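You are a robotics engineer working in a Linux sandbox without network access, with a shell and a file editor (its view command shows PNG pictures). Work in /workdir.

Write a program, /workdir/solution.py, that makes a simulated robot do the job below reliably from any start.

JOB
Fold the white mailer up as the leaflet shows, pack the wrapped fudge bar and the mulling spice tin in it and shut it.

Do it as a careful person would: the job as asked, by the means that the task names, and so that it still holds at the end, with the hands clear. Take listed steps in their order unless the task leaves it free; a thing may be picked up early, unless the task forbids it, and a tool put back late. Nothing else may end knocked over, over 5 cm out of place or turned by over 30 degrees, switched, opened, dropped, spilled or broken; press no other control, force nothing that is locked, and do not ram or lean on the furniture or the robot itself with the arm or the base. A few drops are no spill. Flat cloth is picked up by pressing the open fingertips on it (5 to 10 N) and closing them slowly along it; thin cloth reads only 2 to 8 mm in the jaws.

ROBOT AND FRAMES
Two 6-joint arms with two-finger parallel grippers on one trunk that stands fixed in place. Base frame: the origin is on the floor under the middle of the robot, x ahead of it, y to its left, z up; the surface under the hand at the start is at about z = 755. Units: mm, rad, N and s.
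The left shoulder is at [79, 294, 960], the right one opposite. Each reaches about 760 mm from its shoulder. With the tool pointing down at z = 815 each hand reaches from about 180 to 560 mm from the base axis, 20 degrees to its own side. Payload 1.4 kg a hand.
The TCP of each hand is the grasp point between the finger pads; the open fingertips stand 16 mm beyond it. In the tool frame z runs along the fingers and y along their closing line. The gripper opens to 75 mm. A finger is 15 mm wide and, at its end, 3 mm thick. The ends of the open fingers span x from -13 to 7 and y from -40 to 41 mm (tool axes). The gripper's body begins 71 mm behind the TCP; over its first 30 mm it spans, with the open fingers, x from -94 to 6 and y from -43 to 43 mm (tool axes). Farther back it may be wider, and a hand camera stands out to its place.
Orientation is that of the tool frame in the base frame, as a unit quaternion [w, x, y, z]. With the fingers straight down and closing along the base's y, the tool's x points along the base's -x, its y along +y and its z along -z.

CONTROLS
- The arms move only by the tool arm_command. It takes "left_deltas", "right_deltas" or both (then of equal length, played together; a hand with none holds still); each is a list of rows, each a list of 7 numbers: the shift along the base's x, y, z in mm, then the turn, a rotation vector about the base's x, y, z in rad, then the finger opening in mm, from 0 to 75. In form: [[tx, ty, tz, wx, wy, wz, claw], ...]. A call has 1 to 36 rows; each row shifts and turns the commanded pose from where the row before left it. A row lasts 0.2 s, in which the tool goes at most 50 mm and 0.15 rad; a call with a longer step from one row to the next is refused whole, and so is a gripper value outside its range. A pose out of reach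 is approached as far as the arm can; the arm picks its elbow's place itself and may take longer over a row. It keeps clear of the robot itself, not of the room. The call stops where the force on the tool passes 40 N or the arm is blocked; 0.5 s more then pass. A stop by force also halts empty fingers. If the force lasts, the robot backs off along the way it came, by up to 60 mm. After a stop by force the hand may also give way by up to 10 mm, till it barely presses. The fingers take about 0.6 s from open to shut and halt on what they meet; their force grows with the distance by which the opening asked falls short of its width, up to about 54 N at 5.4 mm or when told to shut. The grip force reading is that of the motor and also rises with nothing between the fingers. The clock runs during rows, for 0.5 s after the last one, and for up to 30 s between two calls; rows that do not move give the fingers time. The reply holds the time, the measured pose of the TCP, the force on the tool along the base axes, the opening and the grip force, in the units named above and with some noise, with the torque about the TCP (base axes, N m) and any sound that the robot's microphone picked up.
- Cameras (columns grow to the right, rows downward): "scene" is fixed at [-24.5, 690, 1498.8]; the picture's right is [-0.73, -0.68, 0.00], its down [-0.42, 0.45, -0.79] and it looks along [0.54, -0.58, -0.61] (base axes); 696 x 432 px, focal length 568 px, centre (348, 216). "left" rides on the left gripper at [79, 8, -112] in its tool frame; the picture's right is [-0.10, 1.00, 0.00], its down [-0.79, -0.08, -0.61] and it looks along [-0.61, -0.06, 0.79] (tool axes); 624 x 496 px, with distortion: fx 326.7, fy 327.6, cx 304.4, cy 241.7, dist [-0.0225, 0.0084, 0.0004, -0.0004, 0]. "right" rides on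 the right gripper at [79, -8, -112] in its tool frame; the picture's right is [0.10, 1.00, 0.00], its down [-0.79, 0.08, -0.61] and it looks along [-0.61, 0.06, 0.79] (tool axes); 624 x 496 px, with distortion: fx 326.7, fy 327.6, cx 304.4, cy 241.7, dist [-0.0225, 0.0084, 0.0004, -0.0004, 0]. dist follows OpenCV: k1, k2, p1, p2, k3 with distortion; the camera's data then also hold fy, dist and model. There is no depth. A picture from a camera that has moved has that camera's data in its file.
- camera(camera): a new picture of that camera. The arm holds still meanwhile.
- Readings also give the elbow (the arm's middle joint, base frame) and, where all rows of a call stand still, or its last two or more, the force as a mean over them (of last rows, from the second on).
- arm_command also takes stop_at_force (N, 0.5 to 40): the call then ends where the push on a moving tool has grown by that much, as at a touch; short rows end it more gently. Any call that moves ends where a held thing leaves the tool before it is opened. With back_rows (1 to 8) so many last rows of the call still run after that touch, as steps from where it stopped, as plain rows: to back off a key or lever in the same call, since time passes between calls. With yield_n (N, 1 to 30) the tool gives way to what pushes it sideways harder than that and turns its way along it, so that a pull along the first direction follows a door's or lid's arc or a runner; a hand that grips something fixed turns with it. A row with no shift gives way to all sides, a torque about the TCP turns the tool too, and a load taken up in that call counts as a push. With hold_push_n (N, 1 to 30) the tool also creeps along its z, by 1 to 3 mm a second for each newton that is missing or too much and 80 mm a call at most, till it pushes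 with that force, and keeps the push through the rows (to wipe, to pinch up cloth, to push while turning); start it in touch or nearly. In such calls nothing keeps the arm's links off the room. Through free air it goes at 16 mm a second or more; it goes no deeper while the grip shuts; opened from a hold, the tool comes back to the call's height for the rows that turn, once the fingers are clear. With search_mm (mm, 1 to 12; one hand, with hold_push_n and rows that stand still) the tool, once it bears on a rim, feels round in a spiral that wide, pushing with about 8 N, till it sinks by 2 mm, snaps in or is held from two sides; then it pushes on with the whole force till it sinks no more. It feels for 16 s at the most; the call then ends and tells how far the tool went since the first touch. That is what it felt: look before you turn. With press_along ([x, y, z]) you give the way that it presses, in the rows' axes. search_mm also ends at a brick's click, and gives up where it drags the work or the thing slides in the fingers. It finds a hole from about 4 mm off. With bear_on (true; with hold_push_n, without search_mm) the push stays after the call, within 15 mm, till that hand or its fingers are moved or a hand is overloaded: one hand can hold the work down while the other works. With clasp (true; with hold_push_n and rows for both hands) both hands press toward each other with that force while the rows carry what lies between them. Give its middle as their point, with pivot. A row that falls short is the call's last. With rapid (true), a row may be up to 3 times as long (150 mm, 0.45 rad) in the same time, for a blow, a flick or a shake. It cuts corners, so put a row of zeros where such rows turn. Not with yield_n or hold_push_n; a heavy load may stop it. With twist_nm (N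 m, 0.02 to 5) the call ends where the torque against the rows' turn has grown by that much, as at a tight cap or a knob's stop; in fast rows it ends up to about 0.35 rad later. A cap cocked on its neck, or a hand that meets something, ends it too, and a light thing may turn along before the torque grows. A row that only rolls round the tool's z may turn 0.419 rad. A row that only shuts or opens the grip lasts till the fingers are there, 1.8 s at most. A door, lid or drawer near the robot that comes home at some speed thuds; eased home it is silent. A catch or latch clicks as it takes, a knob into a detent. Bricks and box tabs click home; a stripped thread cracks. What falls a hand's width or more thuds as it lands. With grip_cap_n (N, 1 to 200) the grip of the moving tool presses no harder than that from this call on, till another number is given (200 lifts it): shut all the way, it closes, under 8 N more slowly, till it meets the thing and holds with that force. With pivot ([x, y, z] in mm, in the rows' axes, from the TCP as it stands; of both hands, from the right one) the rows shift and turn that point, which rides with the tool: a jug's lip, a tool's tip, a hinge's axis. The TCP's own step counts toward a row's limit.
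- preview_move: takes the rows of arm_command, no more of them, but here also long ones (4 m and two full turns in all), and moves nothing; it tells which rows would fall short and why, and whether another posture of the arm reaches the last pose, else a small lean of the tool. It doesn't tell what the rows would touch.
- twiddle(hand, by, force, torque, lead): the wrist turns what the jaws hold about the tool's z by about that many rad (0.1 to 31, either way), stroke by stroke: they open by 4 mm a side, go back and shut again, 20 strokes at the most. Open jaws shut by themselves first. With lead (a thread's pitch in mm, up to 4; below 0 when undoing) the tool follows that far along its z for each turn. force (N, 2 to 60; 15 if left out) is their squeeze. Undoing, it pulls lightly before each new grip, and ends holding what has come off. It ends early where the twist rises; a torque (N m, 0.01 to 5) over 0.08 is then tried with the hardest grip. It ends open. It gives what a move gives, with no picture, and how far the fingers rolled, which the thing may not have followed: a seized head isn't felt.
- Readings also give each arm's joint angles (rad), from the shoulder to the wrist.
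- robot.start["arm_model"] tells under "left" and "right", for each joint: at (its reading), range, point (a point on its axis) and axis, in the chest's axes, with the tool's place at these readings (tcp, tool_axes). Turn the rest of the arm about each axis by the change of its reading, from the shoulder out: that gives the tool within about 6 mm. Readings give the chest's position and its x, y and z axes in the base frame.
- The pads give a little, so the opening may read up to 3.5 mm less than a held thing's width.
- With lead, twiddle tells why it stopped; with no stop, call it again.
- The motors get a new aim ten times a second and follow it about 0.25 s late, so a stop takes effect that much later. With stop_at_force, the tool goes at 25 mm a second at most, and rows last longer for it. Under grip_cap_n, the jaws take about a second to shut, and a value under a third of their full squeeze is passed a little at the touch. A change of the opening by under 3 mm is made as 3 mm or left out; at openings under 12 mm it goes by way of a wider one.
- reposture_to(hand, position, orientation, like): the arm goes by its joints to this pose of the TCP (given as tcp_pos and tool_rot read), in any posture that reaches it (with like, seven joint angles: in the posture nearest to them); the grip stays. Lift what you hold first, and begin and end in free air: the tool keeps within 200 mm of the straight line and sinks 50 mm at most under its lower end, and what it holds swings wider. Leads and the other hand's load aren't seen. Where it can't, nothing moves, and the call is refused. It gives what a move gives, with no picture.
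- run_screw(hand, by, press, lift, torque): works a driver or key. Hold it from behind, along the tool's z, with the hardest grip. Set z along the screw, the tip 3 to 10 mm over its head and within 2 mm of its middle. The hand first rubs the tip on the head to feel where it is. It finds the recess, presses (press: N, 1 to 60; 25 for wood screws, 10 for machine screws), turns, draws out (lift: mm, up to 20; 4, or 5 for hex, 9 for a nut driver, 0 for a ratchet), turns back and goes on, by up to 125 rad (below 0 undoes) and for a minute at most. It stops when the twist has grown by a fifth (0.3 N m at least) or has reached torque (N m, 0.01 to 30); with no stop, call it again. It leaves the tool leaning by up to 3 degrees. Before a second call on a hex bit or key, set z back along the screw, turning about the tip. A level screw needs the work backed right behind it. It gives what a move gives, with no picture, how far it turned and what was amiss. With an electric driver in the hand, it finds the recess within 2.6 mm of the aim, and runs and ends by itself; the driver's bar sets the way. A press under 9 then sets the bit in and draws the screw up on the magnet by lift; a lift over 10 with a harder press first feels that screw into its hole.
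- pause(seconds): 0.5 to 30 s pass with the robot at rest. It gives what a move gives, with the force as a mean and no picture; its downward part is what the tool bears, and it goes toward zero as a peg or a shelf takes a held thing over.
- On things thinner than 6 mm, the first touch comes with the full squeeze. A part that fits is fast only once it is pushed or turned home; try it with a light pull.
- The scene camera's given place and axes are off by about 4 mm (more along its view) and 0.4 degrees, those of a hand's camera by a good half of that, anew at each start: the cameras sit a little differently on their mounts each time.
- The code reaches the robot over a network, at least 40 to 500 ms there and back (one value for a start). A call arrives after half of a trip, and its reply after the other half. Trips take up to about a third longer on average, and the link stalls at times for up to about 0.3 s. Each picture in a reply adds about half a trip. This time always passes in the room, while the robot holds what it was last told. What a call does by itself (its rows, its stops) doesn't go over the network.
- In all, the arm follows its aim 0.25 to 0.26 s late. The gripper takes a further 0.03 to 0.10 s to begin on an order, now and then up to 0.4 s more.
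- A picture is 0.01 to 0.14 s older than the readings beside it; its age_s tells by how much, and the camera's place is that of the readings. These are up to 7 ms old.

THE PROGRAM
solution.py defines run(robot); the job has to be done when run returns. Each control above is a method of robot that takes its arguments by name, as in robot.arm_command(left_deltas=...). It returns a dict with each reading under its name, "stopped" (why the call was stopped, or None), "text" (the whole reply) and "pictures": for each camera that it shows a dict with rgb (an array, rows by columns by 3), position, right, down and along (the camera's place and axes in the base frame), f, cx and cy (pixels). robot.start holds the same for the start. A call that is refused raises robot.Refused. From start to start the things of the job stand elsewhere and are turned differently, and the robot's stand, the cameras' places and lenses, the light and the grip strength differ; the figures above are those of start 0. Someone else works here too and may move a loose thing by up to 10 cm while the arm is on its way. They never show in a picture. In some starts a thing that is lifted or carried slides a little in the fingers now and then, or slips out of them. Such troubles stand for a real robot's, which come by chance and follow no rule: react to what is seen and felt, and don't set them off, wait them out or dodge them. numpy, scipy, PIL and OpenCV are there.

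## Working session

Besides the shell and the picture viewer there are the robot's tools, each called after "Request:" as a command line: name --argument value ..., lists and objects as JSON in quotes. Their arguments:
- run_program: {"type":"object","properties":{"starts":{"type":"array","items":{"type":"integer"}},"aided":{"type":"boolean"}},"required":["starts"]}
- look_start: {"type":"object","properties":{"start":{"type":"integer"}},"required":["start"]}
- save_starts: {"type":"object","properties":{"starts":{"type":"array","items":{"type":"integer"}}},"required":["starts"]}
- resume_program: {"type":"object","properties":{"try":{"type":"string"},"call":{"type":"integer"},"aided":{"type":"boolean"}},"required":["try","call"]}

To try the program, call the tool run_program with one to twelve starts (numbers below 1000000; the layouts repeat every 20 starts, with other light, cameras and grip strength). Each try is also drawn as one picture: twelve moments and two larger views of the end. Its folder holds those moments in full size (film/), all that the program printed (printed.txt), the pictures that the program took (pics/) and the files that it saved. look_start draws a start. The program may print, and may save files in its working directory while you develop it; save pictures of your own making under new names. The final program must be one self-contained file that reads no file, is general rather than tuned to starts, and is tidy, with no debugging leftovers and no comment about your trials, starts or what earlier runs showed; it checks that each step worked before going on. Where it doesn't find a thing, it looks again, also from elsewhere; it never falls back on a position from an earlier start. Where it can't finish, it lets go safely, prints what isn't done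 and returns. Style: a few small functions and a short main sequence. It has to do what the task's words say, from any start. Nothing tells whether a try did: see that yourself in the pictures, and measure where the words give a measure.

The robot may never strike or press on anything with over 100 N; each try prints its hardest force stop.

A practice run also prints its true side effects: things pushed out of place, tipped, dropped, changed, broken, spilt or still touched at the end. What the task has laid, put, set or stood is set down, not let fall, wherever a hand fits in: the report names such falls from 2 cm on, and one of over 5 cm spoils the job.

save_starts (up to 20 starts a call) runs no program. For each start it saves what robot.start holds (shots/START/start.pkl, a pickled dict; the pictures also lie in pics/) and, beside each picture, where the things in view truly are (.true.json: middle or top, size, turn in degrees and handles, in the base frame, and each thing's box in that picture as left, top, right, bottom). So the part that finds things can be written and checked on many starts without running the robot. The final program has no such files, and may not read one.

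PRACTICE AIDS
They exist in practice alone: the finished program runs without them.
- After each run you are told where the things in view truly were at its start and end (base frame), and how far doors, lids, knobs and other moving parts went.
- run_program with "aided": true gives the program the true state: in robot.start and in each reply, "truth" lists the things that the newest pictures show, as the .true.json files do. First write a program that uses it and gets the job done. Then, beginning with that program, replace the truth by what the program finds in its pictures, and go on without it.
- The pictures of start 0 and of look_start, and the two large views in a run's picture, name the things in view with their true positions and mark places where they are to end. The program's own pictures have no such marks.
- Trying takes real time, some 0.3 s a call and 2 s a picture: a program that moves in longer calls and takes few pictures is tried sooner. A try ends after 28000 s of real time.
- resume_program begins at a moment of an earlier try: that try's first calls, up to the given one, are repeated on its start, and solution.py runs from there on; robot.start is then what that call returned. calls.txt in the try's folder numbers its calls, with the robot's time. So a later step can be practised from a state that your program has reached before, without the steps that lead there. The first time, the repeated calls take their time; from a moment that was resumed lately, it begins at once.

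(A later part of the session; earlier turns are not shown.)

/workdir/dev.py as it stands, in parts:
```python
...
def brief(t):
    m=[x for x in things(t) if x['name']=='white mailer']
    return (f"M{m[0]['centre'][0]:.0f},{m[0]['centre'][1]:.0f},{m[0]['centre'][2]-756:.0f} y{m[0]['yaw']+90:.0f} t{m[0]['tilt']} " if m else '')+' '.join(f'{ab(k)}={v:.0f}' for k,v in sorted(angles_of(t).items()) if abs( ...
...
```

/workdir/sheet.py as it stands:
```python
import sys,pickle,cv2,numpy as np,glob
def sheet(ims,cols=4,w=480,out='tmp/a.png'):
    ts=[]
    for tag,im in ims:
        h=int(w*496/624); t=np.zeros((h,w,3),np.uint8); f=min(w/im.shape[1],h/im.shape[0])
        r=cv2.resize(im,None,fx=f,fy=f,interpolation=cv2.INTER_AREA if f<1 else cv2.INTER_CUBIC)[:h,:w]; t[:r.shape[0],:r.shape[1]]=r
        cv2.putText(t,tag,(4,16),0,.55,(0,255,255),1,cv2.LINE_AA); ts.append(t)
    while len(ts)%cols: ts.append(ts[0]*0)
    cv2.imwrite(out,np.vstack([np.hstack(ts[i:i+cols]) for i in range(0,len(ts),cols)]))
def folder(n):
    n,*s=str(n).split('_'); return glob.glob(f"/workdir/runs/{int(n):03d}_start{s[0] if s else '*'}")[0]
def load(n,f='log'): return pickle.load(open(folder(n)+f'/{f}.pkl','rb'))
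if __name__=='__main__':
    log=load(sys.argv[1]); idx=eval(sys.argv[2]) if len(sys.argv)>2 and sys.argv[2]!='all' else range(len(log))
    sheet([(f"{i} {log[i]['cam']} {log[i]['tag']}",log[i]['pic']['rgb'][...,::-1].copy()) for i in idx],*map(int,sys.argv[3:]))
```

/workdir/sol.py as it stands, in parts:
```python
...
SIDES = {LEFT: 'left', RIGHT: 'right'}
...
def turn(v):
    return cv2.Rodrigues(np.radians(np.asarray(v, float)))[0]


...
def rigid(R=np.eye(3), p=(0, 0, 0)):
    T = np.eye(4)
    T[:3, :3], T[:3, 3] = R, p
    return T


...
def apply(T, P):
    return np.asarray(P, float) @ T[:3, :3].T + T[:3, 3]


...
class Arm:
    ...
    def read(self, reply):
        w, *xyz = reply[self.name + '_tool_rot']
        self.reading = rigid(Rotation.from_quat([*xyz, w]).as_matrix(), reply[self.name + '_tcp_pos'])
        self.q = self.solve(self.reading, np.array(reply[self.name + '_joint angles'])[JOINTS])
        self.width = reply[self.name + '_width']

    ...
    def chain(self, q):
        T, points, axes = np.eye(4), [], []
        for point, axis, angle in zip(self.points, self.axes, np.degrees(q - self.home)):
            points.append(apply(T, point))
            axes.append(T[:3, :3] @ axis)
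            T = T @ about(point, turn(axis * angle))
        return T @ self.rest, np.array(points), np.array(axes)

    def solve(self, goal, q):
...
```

View /workdir/tmp/a.png

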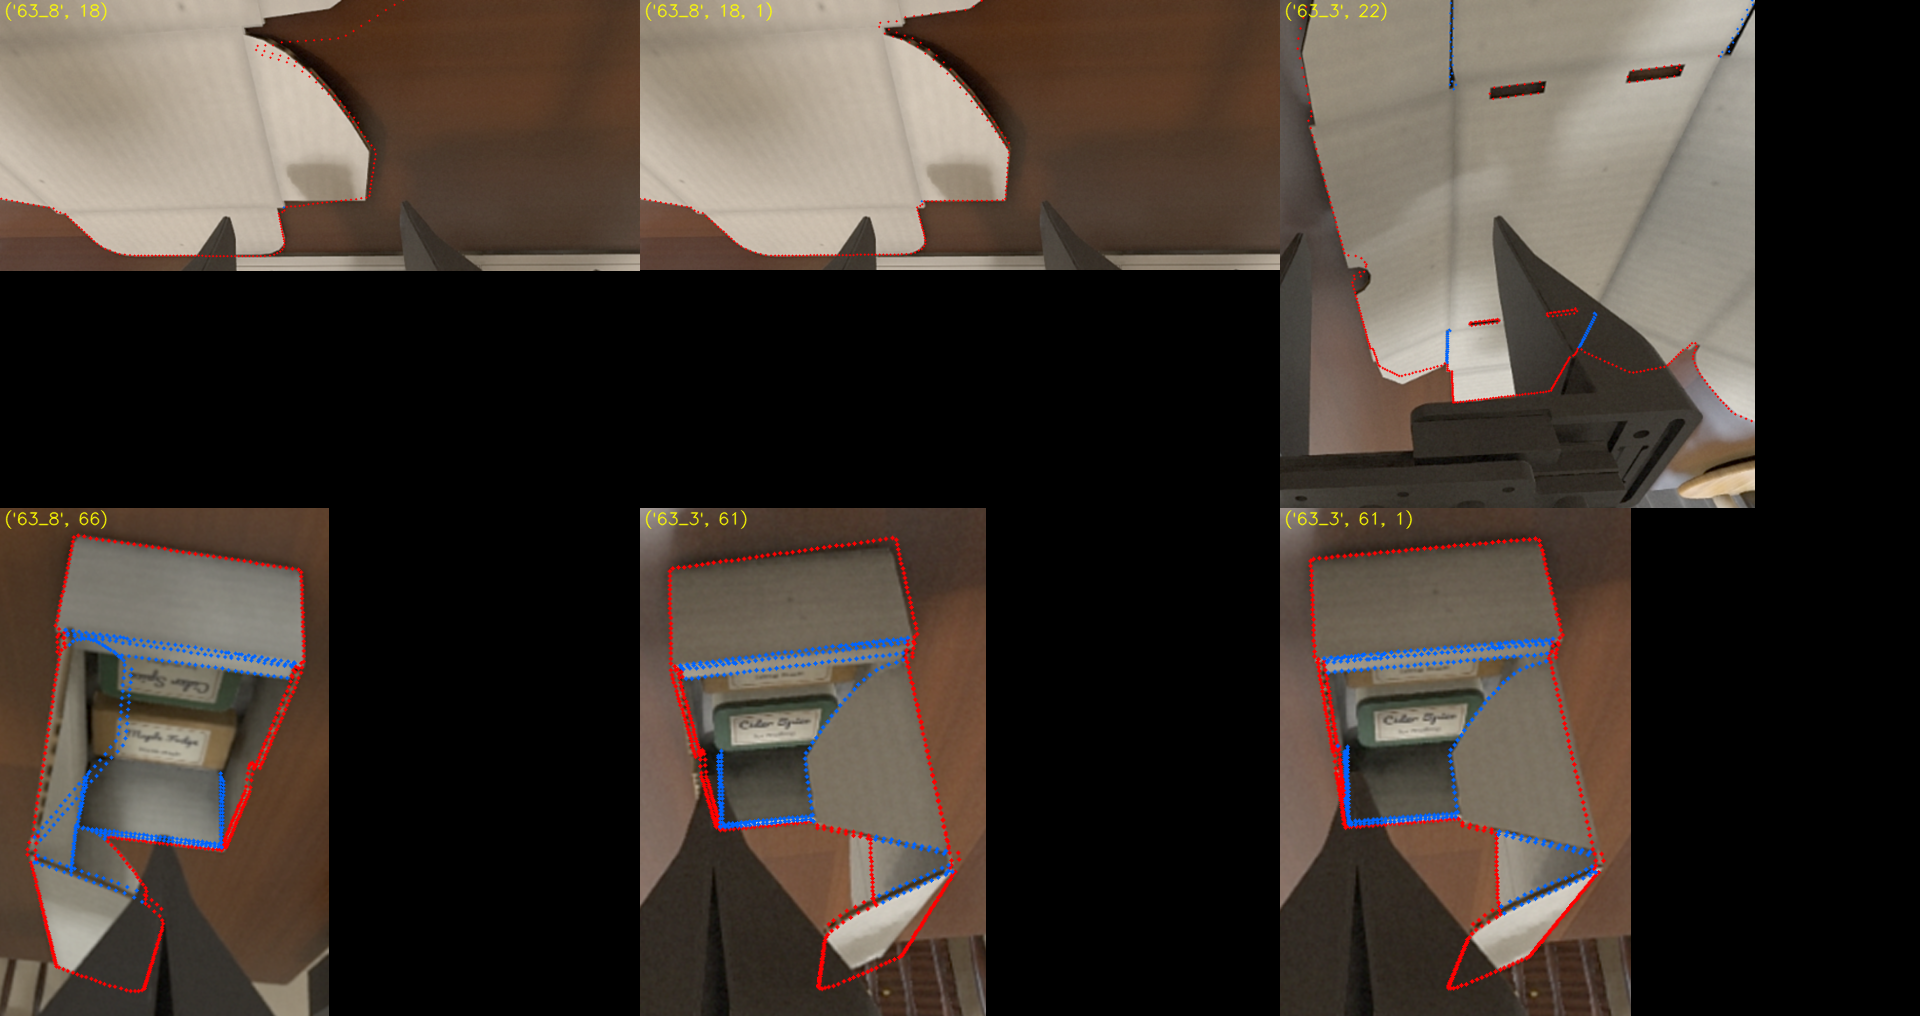

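```bash
cd /workdir; cat > tmp/calls.py <<'E'
import sys; sys.path.insert(0,'/workdir')
import sheet,numpy as np,sol
from dev import *
np.set_printoptions(precision=0,suppress=True,linewidth=200)
show=sys.argv[2].split() if len(sys.argv)>2 else []
for run,lo,hi in eval(sys.argv[1]):
    print(run)
    for c in sheet.load(run,'calls'):
        if lo<=c['n']<=hi:
            r=c['reply']; o=[]
            for s,h in sol.SIDES.items():
                if h+'_deltas' in c['kw']: o.append(f"{h[0].upper()}{c['tips'][s][:3,3]} tr{(c['aim'][s]-c['tips'][s])[:3,3]} w{r[h+'_width']:.1f}/{c['kw'][h+'_deltas'][-1][-1]:.0f} F{r[h+'_finger_force']:.0f}")
            if o: print(c['n'],c['at'].split(':')[0][:9]+':'+c['at'].split(':')[1],*o,*[x for x in brief(r.get('truth')).split() if x.split('=')[0] in show or x[0] in 'My' and 'M' in show],'CLICK'*r['text'].count('click'),'STOP' if r['stopped'] else '')
E
python3 tmp/calls.py "[('63_8',413,425),('63_8',390,399),('63_0',456,466),('63_1',374,377)]" "M RW LW lid" | sed 's/  */ /g'
```

```text
63_8
414 fold_wing:1253 R[ 73. -110. 99.] tr[ 0. -4. 5.] w0.0/-0 F40 M396,2,1 y1 LW=90 
415 fold_wing:1254 R[ 69. -113. 104.] tr[ 4. -2. 0.] w0.0/-0 F40 M396,2,1 y1 LW=90 
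416 fold_wing:1254 R[ 80. -114. 108.] tr[-6. 0. -3.] w0.0/-0 F40 M396,2,1 y1 LW=90 
417 fold_wing:1256 R[ 40. -107. 108.] tr[-4. 0. -5.] w12.0/12 F0 M396,2,3 y1 LW=90 RW=13 
418 fold_wing:1256 R[ 64. -78. 112.] tr[-21. 7. -6.] w47.6/47 F0 M395,2,3 y0 LW=90 lid=6 RW=17 
419 fold_wing:1256 R[ 60. -47. 108.] tr[-11. 4. -3.] w17.6/17 F0 M395,1,3 y0 LW=90 lid=4 RW=21 
421 fold_wing:1258 R[ 56. -81. 114.] tr[-14. -2. -9.] w48.0/47 F0 M390,-3,4 y-3 LW=90 lid=6 RW=13 
422 fold_wing:1259 R[ 46. -165. 104.] tr[-3. 2. 1.] w48.0/47 F0 M391,-2,2 y-2 LW=90 lid=2 RW=11 
423 fold_wing:1260 R[ -6. -150. 192.] tr[-4. 0. -2.] w0.0/0 F45 M391,-2,2 y-2 LW=90 lid=2 RW=11 
424 holding_f:811 L[-61. 109. 90.] tr[ 2. -0. 1.] w30.4/30 F0 M392,-2,0 y-1 LW=90 lid=1 RW=11 
425 holding_f:812 L[-12. 154. 186.] tr[ 2. -4. 4.] w0.0/0 F40 M392,-2,0 y-1 LW=90 lid=1 RW=11 
63_8
390 fold_wing:1253 L[ 75. 114. 102.] tr[-0. -0. 2.] w0.0/-0 F45 M397,12,2 y1 LW=-3 RW=-1 
391 fold_wing:1254 L[ 74. 114. 105.] tr[ 1. -0. -1.] w0.0/-0 F45 M397,12,2 y1 LW=-3 RW=-1 
392 fold_wing:1254 L[ 74. 114. 104.] tr[ 1. -0. -0.] w0.0/-0 F45 M397,12,2 y1 LW=-3 RW=-1 
393 fold_wing:1256 L[ 38. 109. 105.] tr[-2. -1. -2.] w10.0/9 F0 M396,12,3 y1 LW=26 
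394 fold_wing:1256 L[ 46. 73. 105.] tr[-4. -1. -0.] w46.8/47 F0 M396,12,3 y1 LW=101 
395 fold_wing:1256 L[ 51. 49. 102.] tr[-2. -5. 2.] w17.6/17 F0 M396,11,1 y1 LW=153 lid=-2 
397 fold_wing:1258 L[ 41. 81. 105.] tr[2. 1. 0.] w45.6/47 F0 M396,11,1 y1 LW=90 lid=-1 
398 fold_wing:1259 L[ 39. 163. 103.] tr[ 3. -1. 2.] w45.6/47 F0 M396,11,1 y1 LW=90 
399 fold_wing:1260 L[-12. 150. 189.] tr[ 2. -0. 1.] w0.0/0 F43 M396,11,1 y1 LW=90 lid=-1 
63_0
457 fold_wing:1253 R[ 73. -113. 102.] tr[ 1. -2. 2.] w0.0/-0 F37 M385,-8,1 y0 LW=90 
458 fold_wing:1254 R[ 75. -114. 103.] tr[-1. -1. 1.] w0.0/-0 F37 M385,-8,1 y0 LW=90 
459 fold_wing:1254 R[ 75. -114. 106.] tr[-1. 0. -2.] w0.0/-0 F37 M385,-8,1 y0 LW=90 
460 fold_wing:1256 R[ 42. -111. 107.] tr[-6. 4. -4.] w11.8/12 F0 M384,-8,2 y0 LW=90 RW=15 
461 fold_wing:1256 R[ 49. -76. 105.] tr[-6. 4. -0.] w47.0/47 F0 M385,-8,2 y0 lid=3 RW=101 
462 fold_wing:1256 R[ 52. -48. 104.] tr[-3. 5. 1.] w17.4/17 F0 M386,-7,1 y1 lid=-2 RW=154 
464 fold_wing:1258 R[ 43. -82. 106.] tr[-1. -0. -1.] w46.2/47 F0 M386,-7,1 y1 lid=-1 RW=91 
465 fold_wing:1259 R[ 43. -162. 109.] tr[-0. -0. -4.] w46.2/47 F0 M386,-7,1 y1 LW=90 RW=91 
466 fold_wing:1260 R[ -11. -152. 195.] tr[ 1. 2. -5.] w0.0/0 F42 M386,-7,1 y1 LW=90 lid=-1 RW=91 
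63_1
375 holding_f:802 L[-35. 37. 69.] tr[-20. 13. -25.] w34.0/34 F0 M401,-38,0 y-2 LW=90 lid=-1 RW=1 
376 holding_f:803 L[-33. 33. 68.] tr[-22. 17. -25.] w0.0/0 F40 M403,-40,0 y-3 LW=90 lid=-1 RW=1 
377 let_go:714 L[-31. 31. 72.] tr[-2. 2. -3.] w12.0/12 F0 M403,-40,0 y-3 LW=90 lid=-1 RW=1 
```

```bash
cd /workdir; python3 - <<'E'
import sheet,numpy as np,sol
np.set_printoptions(precision=2,suppress=True,linewidth=200)
C={c['n']:c for c in sheet.load('63_8','calls')}
for n in(414,415,416,417,418):
    c=C[n]; print(n,np.degrees(c['reply']['right_joint angles'])[sol.JOINTS],len(c['kw']['right_deltas']),np.array(c['kw']['right_deltas'][-1]),c['reply']['right_wrist_force'])
import pickle
for r in('63_8','63_0','63_1'):
  for k in(1,8,14):
    st=pickle.load(open(sheet.folder(r)+f'/ck_{k}.pkl','rb'))[1]; print(r,k,*[np.degrees(a.lag).tolist().__repr__() and np.degrees(a.lag).ravel() for a in st['arms'].values()])
E
python3 tmp/calls.py "[('63_5',248,277)]" "M LO LT LI LFE LBE front back" | sed 's/  */ /g' | cut -c1-170
```

```text
414 [  3.61  42.11  91.9   41.2   15.18 -74.71] 10 [-0.91 30.63  2.09  0.01  0.    0.   -0.  ] [4.6, -3.4, -2.2]
415 [  3.21  41.31  92.48  42.11  14.78 -73.8 ] 1 [-2.95 -4.89  3.28  0.01  0.03 -0.01 -0.  ] [3.2, -1.1, -0.6]
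416 [  2.81  41.42  91.5   40.79  14.73 -73.8 ] 1 [10.03 -1.03 -3.94  0.   -0.03 -0.   -0.  ] [-4.8, 0.7, 1.3]
417 [  4.13  31.28 110.01  22.8   14.5  -68.3 ] 8 [-1.45  4.87  0.26  0.01 -0.03  0.   11.59] [4.3, -3.4, -0.5]
418 [  8.88  28.71 115.62  -3.5   19.71 -51.8 ] 7 [ 2.5   7.07  1.23 -0.   -0.01 -0.   46.76] [5.1, -2.8, 0.3]
63_8 1 [-0.04 -0.5  -0.69 -0.03 -0.49 -0.35  0.32  0.83  0.39  0.03  0.42  0.16] [-0.19 -0.59 -0.36 -0.27 -0.28 -0.48  0.29  0.72  0.32  0.24  0.23  0.32]
63_8 8 [-0.04 -1.05 -0.21 -0.56 -0.27 -0.28  0.22  0.25  0.45  0.47  0.32  0.21] [-0.23 -0.57 -0.18 -0.45 -0.51 -0.33  0.1   0.72  0.24 -0.17 -0.06  0.1 ]
63_8 14 [ 0.07 -0.81 -0.3   0.01 -0.29 -0.41  0.26  0.55 -0.04  0.47  0.57  0.1 ] [-0.14 -0.7  -0.27 -1.66 -0.16 -0.61  0.6   0.32  1.06 -0.14  1.06 -0.07]
63_0 1 [-0.1  -0.5  -0.34 -0.22 -0.52 -0.27  0.32  0.53  0.17  0.2   0.13  0.15] [-0.2  -0.58 -0.66 -0.1  -0.39 -0.48  0.23  0.87  0.19  0.15  0.4   0.25]
63_0 8 [-0.12 -0.57  0.33 -1.42 -0.86  0.01  0.61  0.06  1.03  0.01  0.17  1.3 ] [-0.2  -0.58 -0.53  0.03 -0.39 -0.48  0.17  0.66 -0.07  0.15  0.6   0.21]
63_0 14 [ 0.   -2.09  0.19 -3.01 -1.37  0.4   0.22 -0.76  1.98 -0.15  1.01  2.66] [-0.35 -0.69 -0.99 -0.46 -0.24 -1.34 -0.13  0.82  0.58  0.97  0.15  0.12]
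63_1 1 [-0.05 -0.22 -0.89 -0.13 -0.3   0.07  0.28  0.97  0.29  0.03  0.31  0.19] [-0.09 -0.5  -0.93 -0.23 -0.54 -0.16  0.18  0.89  0.18  0.49  0.4   0.31]
63_1 8 [-0.18 -0.46 -0.32 -0.27 -0.26  0.24 -0.2   0.4   0.31 -0.28  0.32 -0.11] [-0.09 -0.41 -0.74 -0.12 -0.54 -0.16  0.35  0.71 -0.    0.31  0.64  0.25]
63_1 14 [-0.26 -0.76 -0.26 -0.59 -0.5   0.24  0.02  0.69  0.72  0.39  0.29  0.38] [-0.11 -0.41 -0.85 -0.55 -0.45  0.02  0.57  0.82 -0.22  0.38  0.73  0.31]
63_5
248 roll_side:1042 L[ 0. 247. 11.] tr[-0. -2. -1.] w0.0/0 F38 M386,4,1 y-1 back=88 front=88 
249 roll_side:1043 L[ -2. 245. 8.] tr[2. 0. 2.] w0.0/0 F37 M386,4,1 y-1 back=88 front=88 
250 roll_side:1043 L[ 1. 245. 12.] tr[-1. 0. -2.] w0.0/0 F38 M386,4,1 y-1 back=88 front=88 
251 roll_side:1044 R[-57. -67. 49.] tr[-2. 3. -1.] w2.6/0 F50 M388,-2,14 y-1 back=88 front=88 
252 roll_side:1045 L[ 4. 203. 28.] tr[-4. -2. -4.] w0.0/0 F38 M388,-2,14 y-1 back=88 front=88 LBE=88 
253 roll_side:1046 R[-59. -60. 43.] tr[-0. 3. 0.] w2.6/0 F50 M388,-1,1 y-1 back=87 front=88 LBE=88 LFE=84 LI=5 LO=10 LT=6 
254 roll_side:1047 L[ 4. 74. 32.] tr[-4. 7. -2.] w40.0/39 F1 M388,-1,0 y-1 back=87 front=88 LBE=89 LFE=89 LI=58 LO=88 LT=88 
255 seat_tabs:1055 L[ 2. 77. 38.] tr[-2. 7. -2.] w20.6/22 F2 M388,0,2 y-1 back=87 front=89 LBE=89 LFE=89 LI=63 LO=89 LT=97 
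256 seat_tabs:1057 L[ 1. 82. 41.] tr[-1. 4. 2.] w8.8/8 F21 M388,0,2 y0 back=86 front=89 LBE=90 LFE=90 LI=111 LO=90 LT=69 
257 seat_tabs:1058 L[ 1. 82. 41.] tr[-1. 3. 2.] w8.8/0 F21 M388,1,2 y0 back=86 front=89 LBE=90 LFE=90 LI=111 LO=90 LT=69 
258 seat_tabs:1059 L[ 1. 83. 40.] tr[-1. 2. 0.] w8.8/0 F21 M388,1,2 y0 back=86 front=89 LBE=90 LFE=90 LI=111 LO=90 LT=69 
259 seat_tabs:1060 L[-1. 83. 35.] tr[ 1. 2. -9.] w8.8/0 F21 M388,1,0 y0 back=86 front=87 LBE=90 LFE=90 LI=110 LO=90 LT=70 
260 seat_tabs:1057 L[-1. 83. 40.] tr[1. 2. 3.] w8.8/8 F23 M388,1,1 y-1 back=86 front=88 LBE=90 LFE=90 LI=112 LO=90 LT=68 
261 seat_tabs:1058 L[-1. 84. 40.] tr[1. 2. 3.] w8.8/0 F23 M388,1,1 y-1 back=86 front=88 LBE=90 LFE=90 LI=112 LO=90 LT=68 
262 seat_tabs:1059 L[-2. 84. 39.] tr[2. 2. 1.] w8.8/0 F23 M388,1,1 y-1 back=86 front=88 LBE=90 LFE=90 LI=112 LO=90 LT=68 
263 seat_tabs:1060 L[-4. 84. 33.] tr[ 4. 1. -7.] w8.8/0 F23 M388,1,0 y0 back=86 front=87 LBE=90 LFE=90 LI=107 LO=90 LT=73 
264 seat_tabs:1057 L[-3. 84. 39.] tr[3. 1. 4.] w8.8/8 F24 M388,2,2 y-1 back=86 front=88 LBE=90 LFE=90 LI=111 LO=90 LT=69 
265 seat_tabs:1058 L[-3. 84. 40.] tr[3. 1. 3.] w8.8/0 F24 M389,2,2 y-1 back=86 front=88 LBE=90 LFE=90 LI=111 LO=90 LT=69 
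266 seat_tabs:1059 L[-4. 85. 38.] tr[4. 1. 2.] w8.8/0 F24 M389,2,2 y-1 back=86 front=88 LBE=90 LFE=90 LI=111 LO=90 LT=69 
267 seat_tabs:1060 L[-5. 84. 34.] tr[ 5. 1. -8.] w8.8/0 F24 M389,2,0 y-1 back=86 front=87 LBE=90 LFE=90 LI=111 LO=90 LT=69 
268 seat_tabs:1057 L[-2. 85. 39.] tr[2. 0. 4.] w8.7/8 F31 M389,2,2 y-1 back=86 front=88 LBE=90 LFE=90 LI=111 LO=90 LT=69 
269 seat_tabs:1058 L[-2. 85. 39.] tr[2. 0. 4.] w8.7/0 F30 M389,2,2 y-1 back=86 front=88 LBE=90 LFE=90 LI=111 LO=90 LT=69 
270 seat_tabs:1059 L[-3. 84. 38.] tr[3. 1. 2.] w8.7/0 F31 M389,2,2 y-1 back=86 front=88 LBE=90 LFE=90 LI=111 LO=90 LT=69 
271 seat_tabs:1060 L[-7. 87. 29.] tr[ 7. -1. -3.] w8.7/0 F30 M389,2,0 y-1 back=86 front=87 LBE=90 LFE=90 LI=111 LO=90 LT=69 
272 seat_tabs:1063 L[-21. 125. 160.] tr[ -9. 5. -10.] w29.8/30 F0 M388,3,1 y0 back=84 front=87 LFE=84 LI=66 LT=50 
273 lock_side:1075 L[ -8. 214. 206.] tr[-2. 1. -1.] w75.0/75 F0 M388,3,1 y0 back=84 front=87 LFE=84 LI=66 
274 holding_f:811 R[ -63. -110. 87.] tr[2. 2. 4.] w30.4/30 F0 M389,3,0 y-1 back=84 front=87 LI=66 LT=50 
275 holding_f:812 R[ -13. -218. 203.] tr[3. 3. 2.] w74.6/75 F0 M389,3,0 y-1 back=84 front=87 LBE=86 LFE=84 LI=66 LO=51 LT=50 
276 let_go:717 L[ -7. 215. 206.] tr[-3. 0. -1.] w75.0/75 F0 M389,3,0 y-1 back=84 front=87 LBE=86 LFE=84 LI=66 LO=51 LT=50 
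277 let_go:717 R[ -13. -219. 203.] tr[3. 4. 2.] w74.6/75 F0 M389,3,0 y-1 back=84 front=87 LBE=86 LFE=84 LI=66 LO=51 LT=50 
```

```bash
cd /workdir/tmp; cat > lag.py <<'E'
from off import *
from sheet import folder
np.set_printoptions(precision=2,suppress=True,linewidth=200,floatmode='fixed')
def samples(run,s):
    arm=pickle.load(open(folder(run)+'/ck_0.pkl','rb'))[1]['arms'][s]; h=SIDES[s]; told=arm.told; qc=arm.q; out=[]; prev=arm.q; stops=0
    for c in load(run,'calls'):
        r=c['reply']; rows=c['kw'].get(h+'_deltas'); arm.read(r)
        if r['stopped']: break
        if not rows: prev=arm.q; continue
        Q=[qc]
        for row in rows:
            told=rigid(turn(np.degrees(row[3:6]))@told[:3,:3],told[:3,3]+row[:3]); qc=arm.solve(told,qc); Q.append(qc)
        Q=np.degrees(Q); free=c['tips'][s][2,3]>70 and not c['push'][s].any() or c['at'].startswith('sight_b')
        d=np.zeros(6); v=np.zeros(6)
        for j in range(6):
            for k in range(len(Q)-2,-1,-1):
                if abs(Q[-1,j]-Q[k,j])>2: d[j]=np.sign(Q[-1,j]-Q[k,j]) if (np.sign(Q[-1,j]-Q[k,j])*(Q[-1,j]-Q[k:,j])>-.05).all() else 0; break
        T,pts,ax=arm.chain(arm.q); g=np.cross(ax,apply(T,(0,0,-100))-pts)@(0,0,-1)
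        if free: out.append(dict(n=c['n'],lag=np.degrees(qc-arm.q),d=d,v=Q[-1]-Q[-2],g=g,q=np.degrees(arm.q)))
        prev=arm.q
    return out
if __name__=='__main__':
  for run in sys.argv[1:]:
    for s in SIDES:
        S=samples(run,s); L,D,V,G=(np.array([x[k] for x in S]) for k in('lag','d','v','g')); print(run,s,len(S),S[-1]['n']); o=[]
        for j in range(6):
            m=D[:,j]!=0; A=np.c_[np.ones(m.sum()),D[m,j],V[m,j],G[m,j]/100]; x=np.linalg.lstsq(A,L[m,j],rcond=None)[0]; x0=np.linalg.lstsq(A[:,:2],L[m,j],rcond=None)[0]
            o.append(f'J{j+1}{x} {np.std(A@x-L[m,j]):.2f}/{np.std(A[:,:2]@x0-L[m,j]):.2f}')
        print('  ',*o[:3]); print('  ',*o[3:])
E
python3 lag.py 63_0 63_1 63_8 63_3
```

```text
63_0 1 18 84
   J1[0.07 0.11 0.02 0.00] 0.15/0.15 J2[ 0.28  0.52  0.07 -0.14] 0.12/0.16 J3[ 1.33  0.27  0.05 -0.44] 0.18/0.25
   J4[-0.17  0.39 -0.02 -0.18] 0.15/0.16 J5[-0.06  0.26  0.00  0.29] 0.11/0.12 J6[ 0.08  0.21  0.03 -0.15] 0.10/0.12
63_0 -1 16 95
   J1[-0.05  0.40 -0.09  0.00] 0.15/0.17 J2[ 0.92  0.39  0.11 -0.22] 0.24/0.30 J3[ 2.41  0.37  0.02 -1.07] 0.29/0.31
   J4[ 0.18  0.37 -0.01 -0.38] 0.23/0.23 J5[0.11 0.17 0.08 0.67] 0.09/0.15 J6[ 0.12  0.82 -0.06 -2.84] 0.16/0.21
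63_1 1 87 389
   J1[-0.02  0.27 -0.04  0.00] 0.16/0.17 J2[ 0.26  0.56  0.01 -0.10] 0.24/0.24 J3[-1.02  0.30  0.03  0.51] 0.36/0.39
   J4[-0.24  0.22  0.01 -0.31] 0.44/0.45 J5[ 0.02  0.23  0.02 -0.45] 0.16/0.18 J6[0.11 0.16 0.03 0.42] 0.32/0.34
63_1 -1 55 390
   J1[ 0.15  0.25 -0.04  0.00] 0.13/0.14 J2[ 0.75  0.44  0.02 -0.17] 0.23/0.23 J3[ 0.17  0.42  0.03 -0.21] 0.28/0.29
   J4[ 0.09  0.38 -0.00  0.19] 0.32/0.32 J5[-0.01  0.33  0.02 -0.20] 0.15/0.16 J6[ 0.26  0.38 -0.04  0.52] 0.17/0.20
63_8 1 83 454
   J1[ 0.15  0.26 -0.03  0.00] 0.19/0.20 J2[ 0.12  0.41  0.05 -0.08] 0.29/0.30 J3[ 0.35  0.41  0.01 -0.23] 0.33/0.34
   J4[ 0.12  0.38 -0.01  0.48] 0.36/0.38 J5[ 0.12  0.17  0.04 -0.31] 0.26/0.27 J6[-0.05  0.20  0.01  0.63] 0.36/0.37
63_8 -1 81 455
   J1[-0.12  0.30 -0.03  0.00] 0.22/0.23 J2[ 0.47  0.71 -0.02 -0.18] 0.27/0.29 J3[0.35 0.48 0.01 0.01] 0.40/0.40
   J4[-0.47  0.48 -0.01  0.94] 0.50/0.54 J5[-0.17  0.23  0.01 -0.68] 0.27/0.30 J6[-0.07  0.31  0.00 -1.64] 0.33/0.34
63_3 1 80 412
   J1[0.02 0.22 0.00 0.00] 0.18/0.18 J2[-0.13  0.42  0.06 -0.01] 0.33/0.34 J3[-0.33  0.50 -0.02  0.20] 0.35/0.36
   J4[-0.13  0.45 -0.03 -0.09] 0.47/0.49 J5[ 0.00  0.38  0.01 -0.24] 0.17/0.17 J6[-0.14  0.24 -0.00  0.28] 0.43/0.43
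63_3 -1 67 413
   J1[-0.04  0.17 -0.01  0.00] 0.20/0.20 J2[-0.17  0.59  0.00  0.09] 0.23/0.23 J3[-0.29  0.40  0.02  0.17] 0.40/0.40
   J4[-0.40  0.34  0.01  0.99] 0.51/0.55 J5[-0.13  0.30  0.01 -0.48] 0.28/0.29 J6[-0.05  0.16  0.03  1.26] 0.27/0.28
```

```bash
cd /workdir/tmp; cat > lag2.py <<'E'
from lag import *
for run in sys.argv[1:]:
    for s in SIDES:
        S=samples(run,s); arm=pickle.load(open(folder(run)+'/ck_0.pkl','rb'))[1]['arms'][s]; A=[]; y=[]; N=[]
        for x in S:
            T,pts,ax=arm.chain(np.radians(x['q'])); J=np.vstack([np.cross(ax,T[:3,3]-pts).T*np.pi/180,ax.T]); Ji=np.linalg.inv(J)
            Jb=Ji@np.block([[np.eye(3),np.zeros((3,3))],[np.zeros((3,3)),T[:3,:3]]])
            for j in range(6):
                if x['d'][j]: A.append(np.r_[np.eye(6)[j]*x['d'][j],np.eye(6)[j],Jb[j],Ji[j,3:]]); y.append(x['lag'][j]); N.append((j,x['n']))
        A,y,N=map(np.array,(A,y,N)); o=[]
        for cols in(np.r_[:12],np.r_[:6,12:18],np.r_[:6,12:15,18:21],np.r_[:18]):
            x=np.linalg.lstsq(A[:,cols],y,rcond=None)[0]; r=A[:,cols]@x-y; o.append(np.array([r[N[:,0]==j].std() for j in range(6)]))
            if len(o)==2: keep=x
        print(run,s,*o[:2],o[3],'\n     f',keep[:6],'off',keep[6:])
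E
python3 lag2.py 63_1 63_8 63_3
```

```text
63_1 1 [0.17 0.24 0.39 0.45 0.18 0.34] [0.18 0.24 0.37 0.43 0.19 0.33] [0.17 0.24 0.38 0.43 0.18 0.33] 
     f [0.20 0.58 0.36 0.28 0.31 0.27] off [-0.06 -0.05 -0.75 -0.08 -0.01 -0.03]
63_1 -1 [0.14 0.23 0.29 0.32 0.16 0.20] [0.13 0.22 0.26 0.28 0.16 0.18] [0.13 0.22 0.26 0.27 0.16 0.18] 
     f [0.18 0.49 0.52 0.36 0.40 0.25] off [ 0.37  1.52  0.16 -0.10  0.05  0.09]
63_8 1 [0.20 0.30 0.34 0.38 0.27 0.37] [0.21 0.27 0.31 0.32 0.24 0.34] [0.21 0.26 0.30 0.32 0.24 0.34] 
     f [0.19 0.52 0.45 0.33 0.29 0.27] off [-0.21 -0.50  0.86 -0.02  0.19  0.23]
63_8 -1 [0.23 0.29 0.40 0.54 0.30 0.34] [0.22 0.29 0.39 0.57 0.29 0.30] [0.23 0.29 0.38 0.53 0.31 0.30] 
     f [0.23 0.59 0.48 0.34 0.27 0.30] off [-0.18 -0.54 -0.46  0.13 -0.05 -0.07]
63_3 1 [0.18 0.34 0.36 0.49 0.17 0.43] [0.19 0.32 0.31 0.48 0.18 0.43] [0.19 0.32 0.30 0.46 0.18 0.42] 
     f [0.23 0.56 0.42 0.30 0.41 0.23] off [-0.15  0.14 -0.33 -0.10  0.05  0.24]
63_3 -1 [0.20 0.23 0.40 0.55 0.29 0.28] [0.19 0.22 0.42 0.55 0.29 0.27] [0.19 0.23 0.40 0.54 0.29 0.29] 
     f [0.15 0.62 0.49 0.34 0.35 0.28] off [ 0.37  0.03 -1.10 -0.01 -0.06 -0.01]
```

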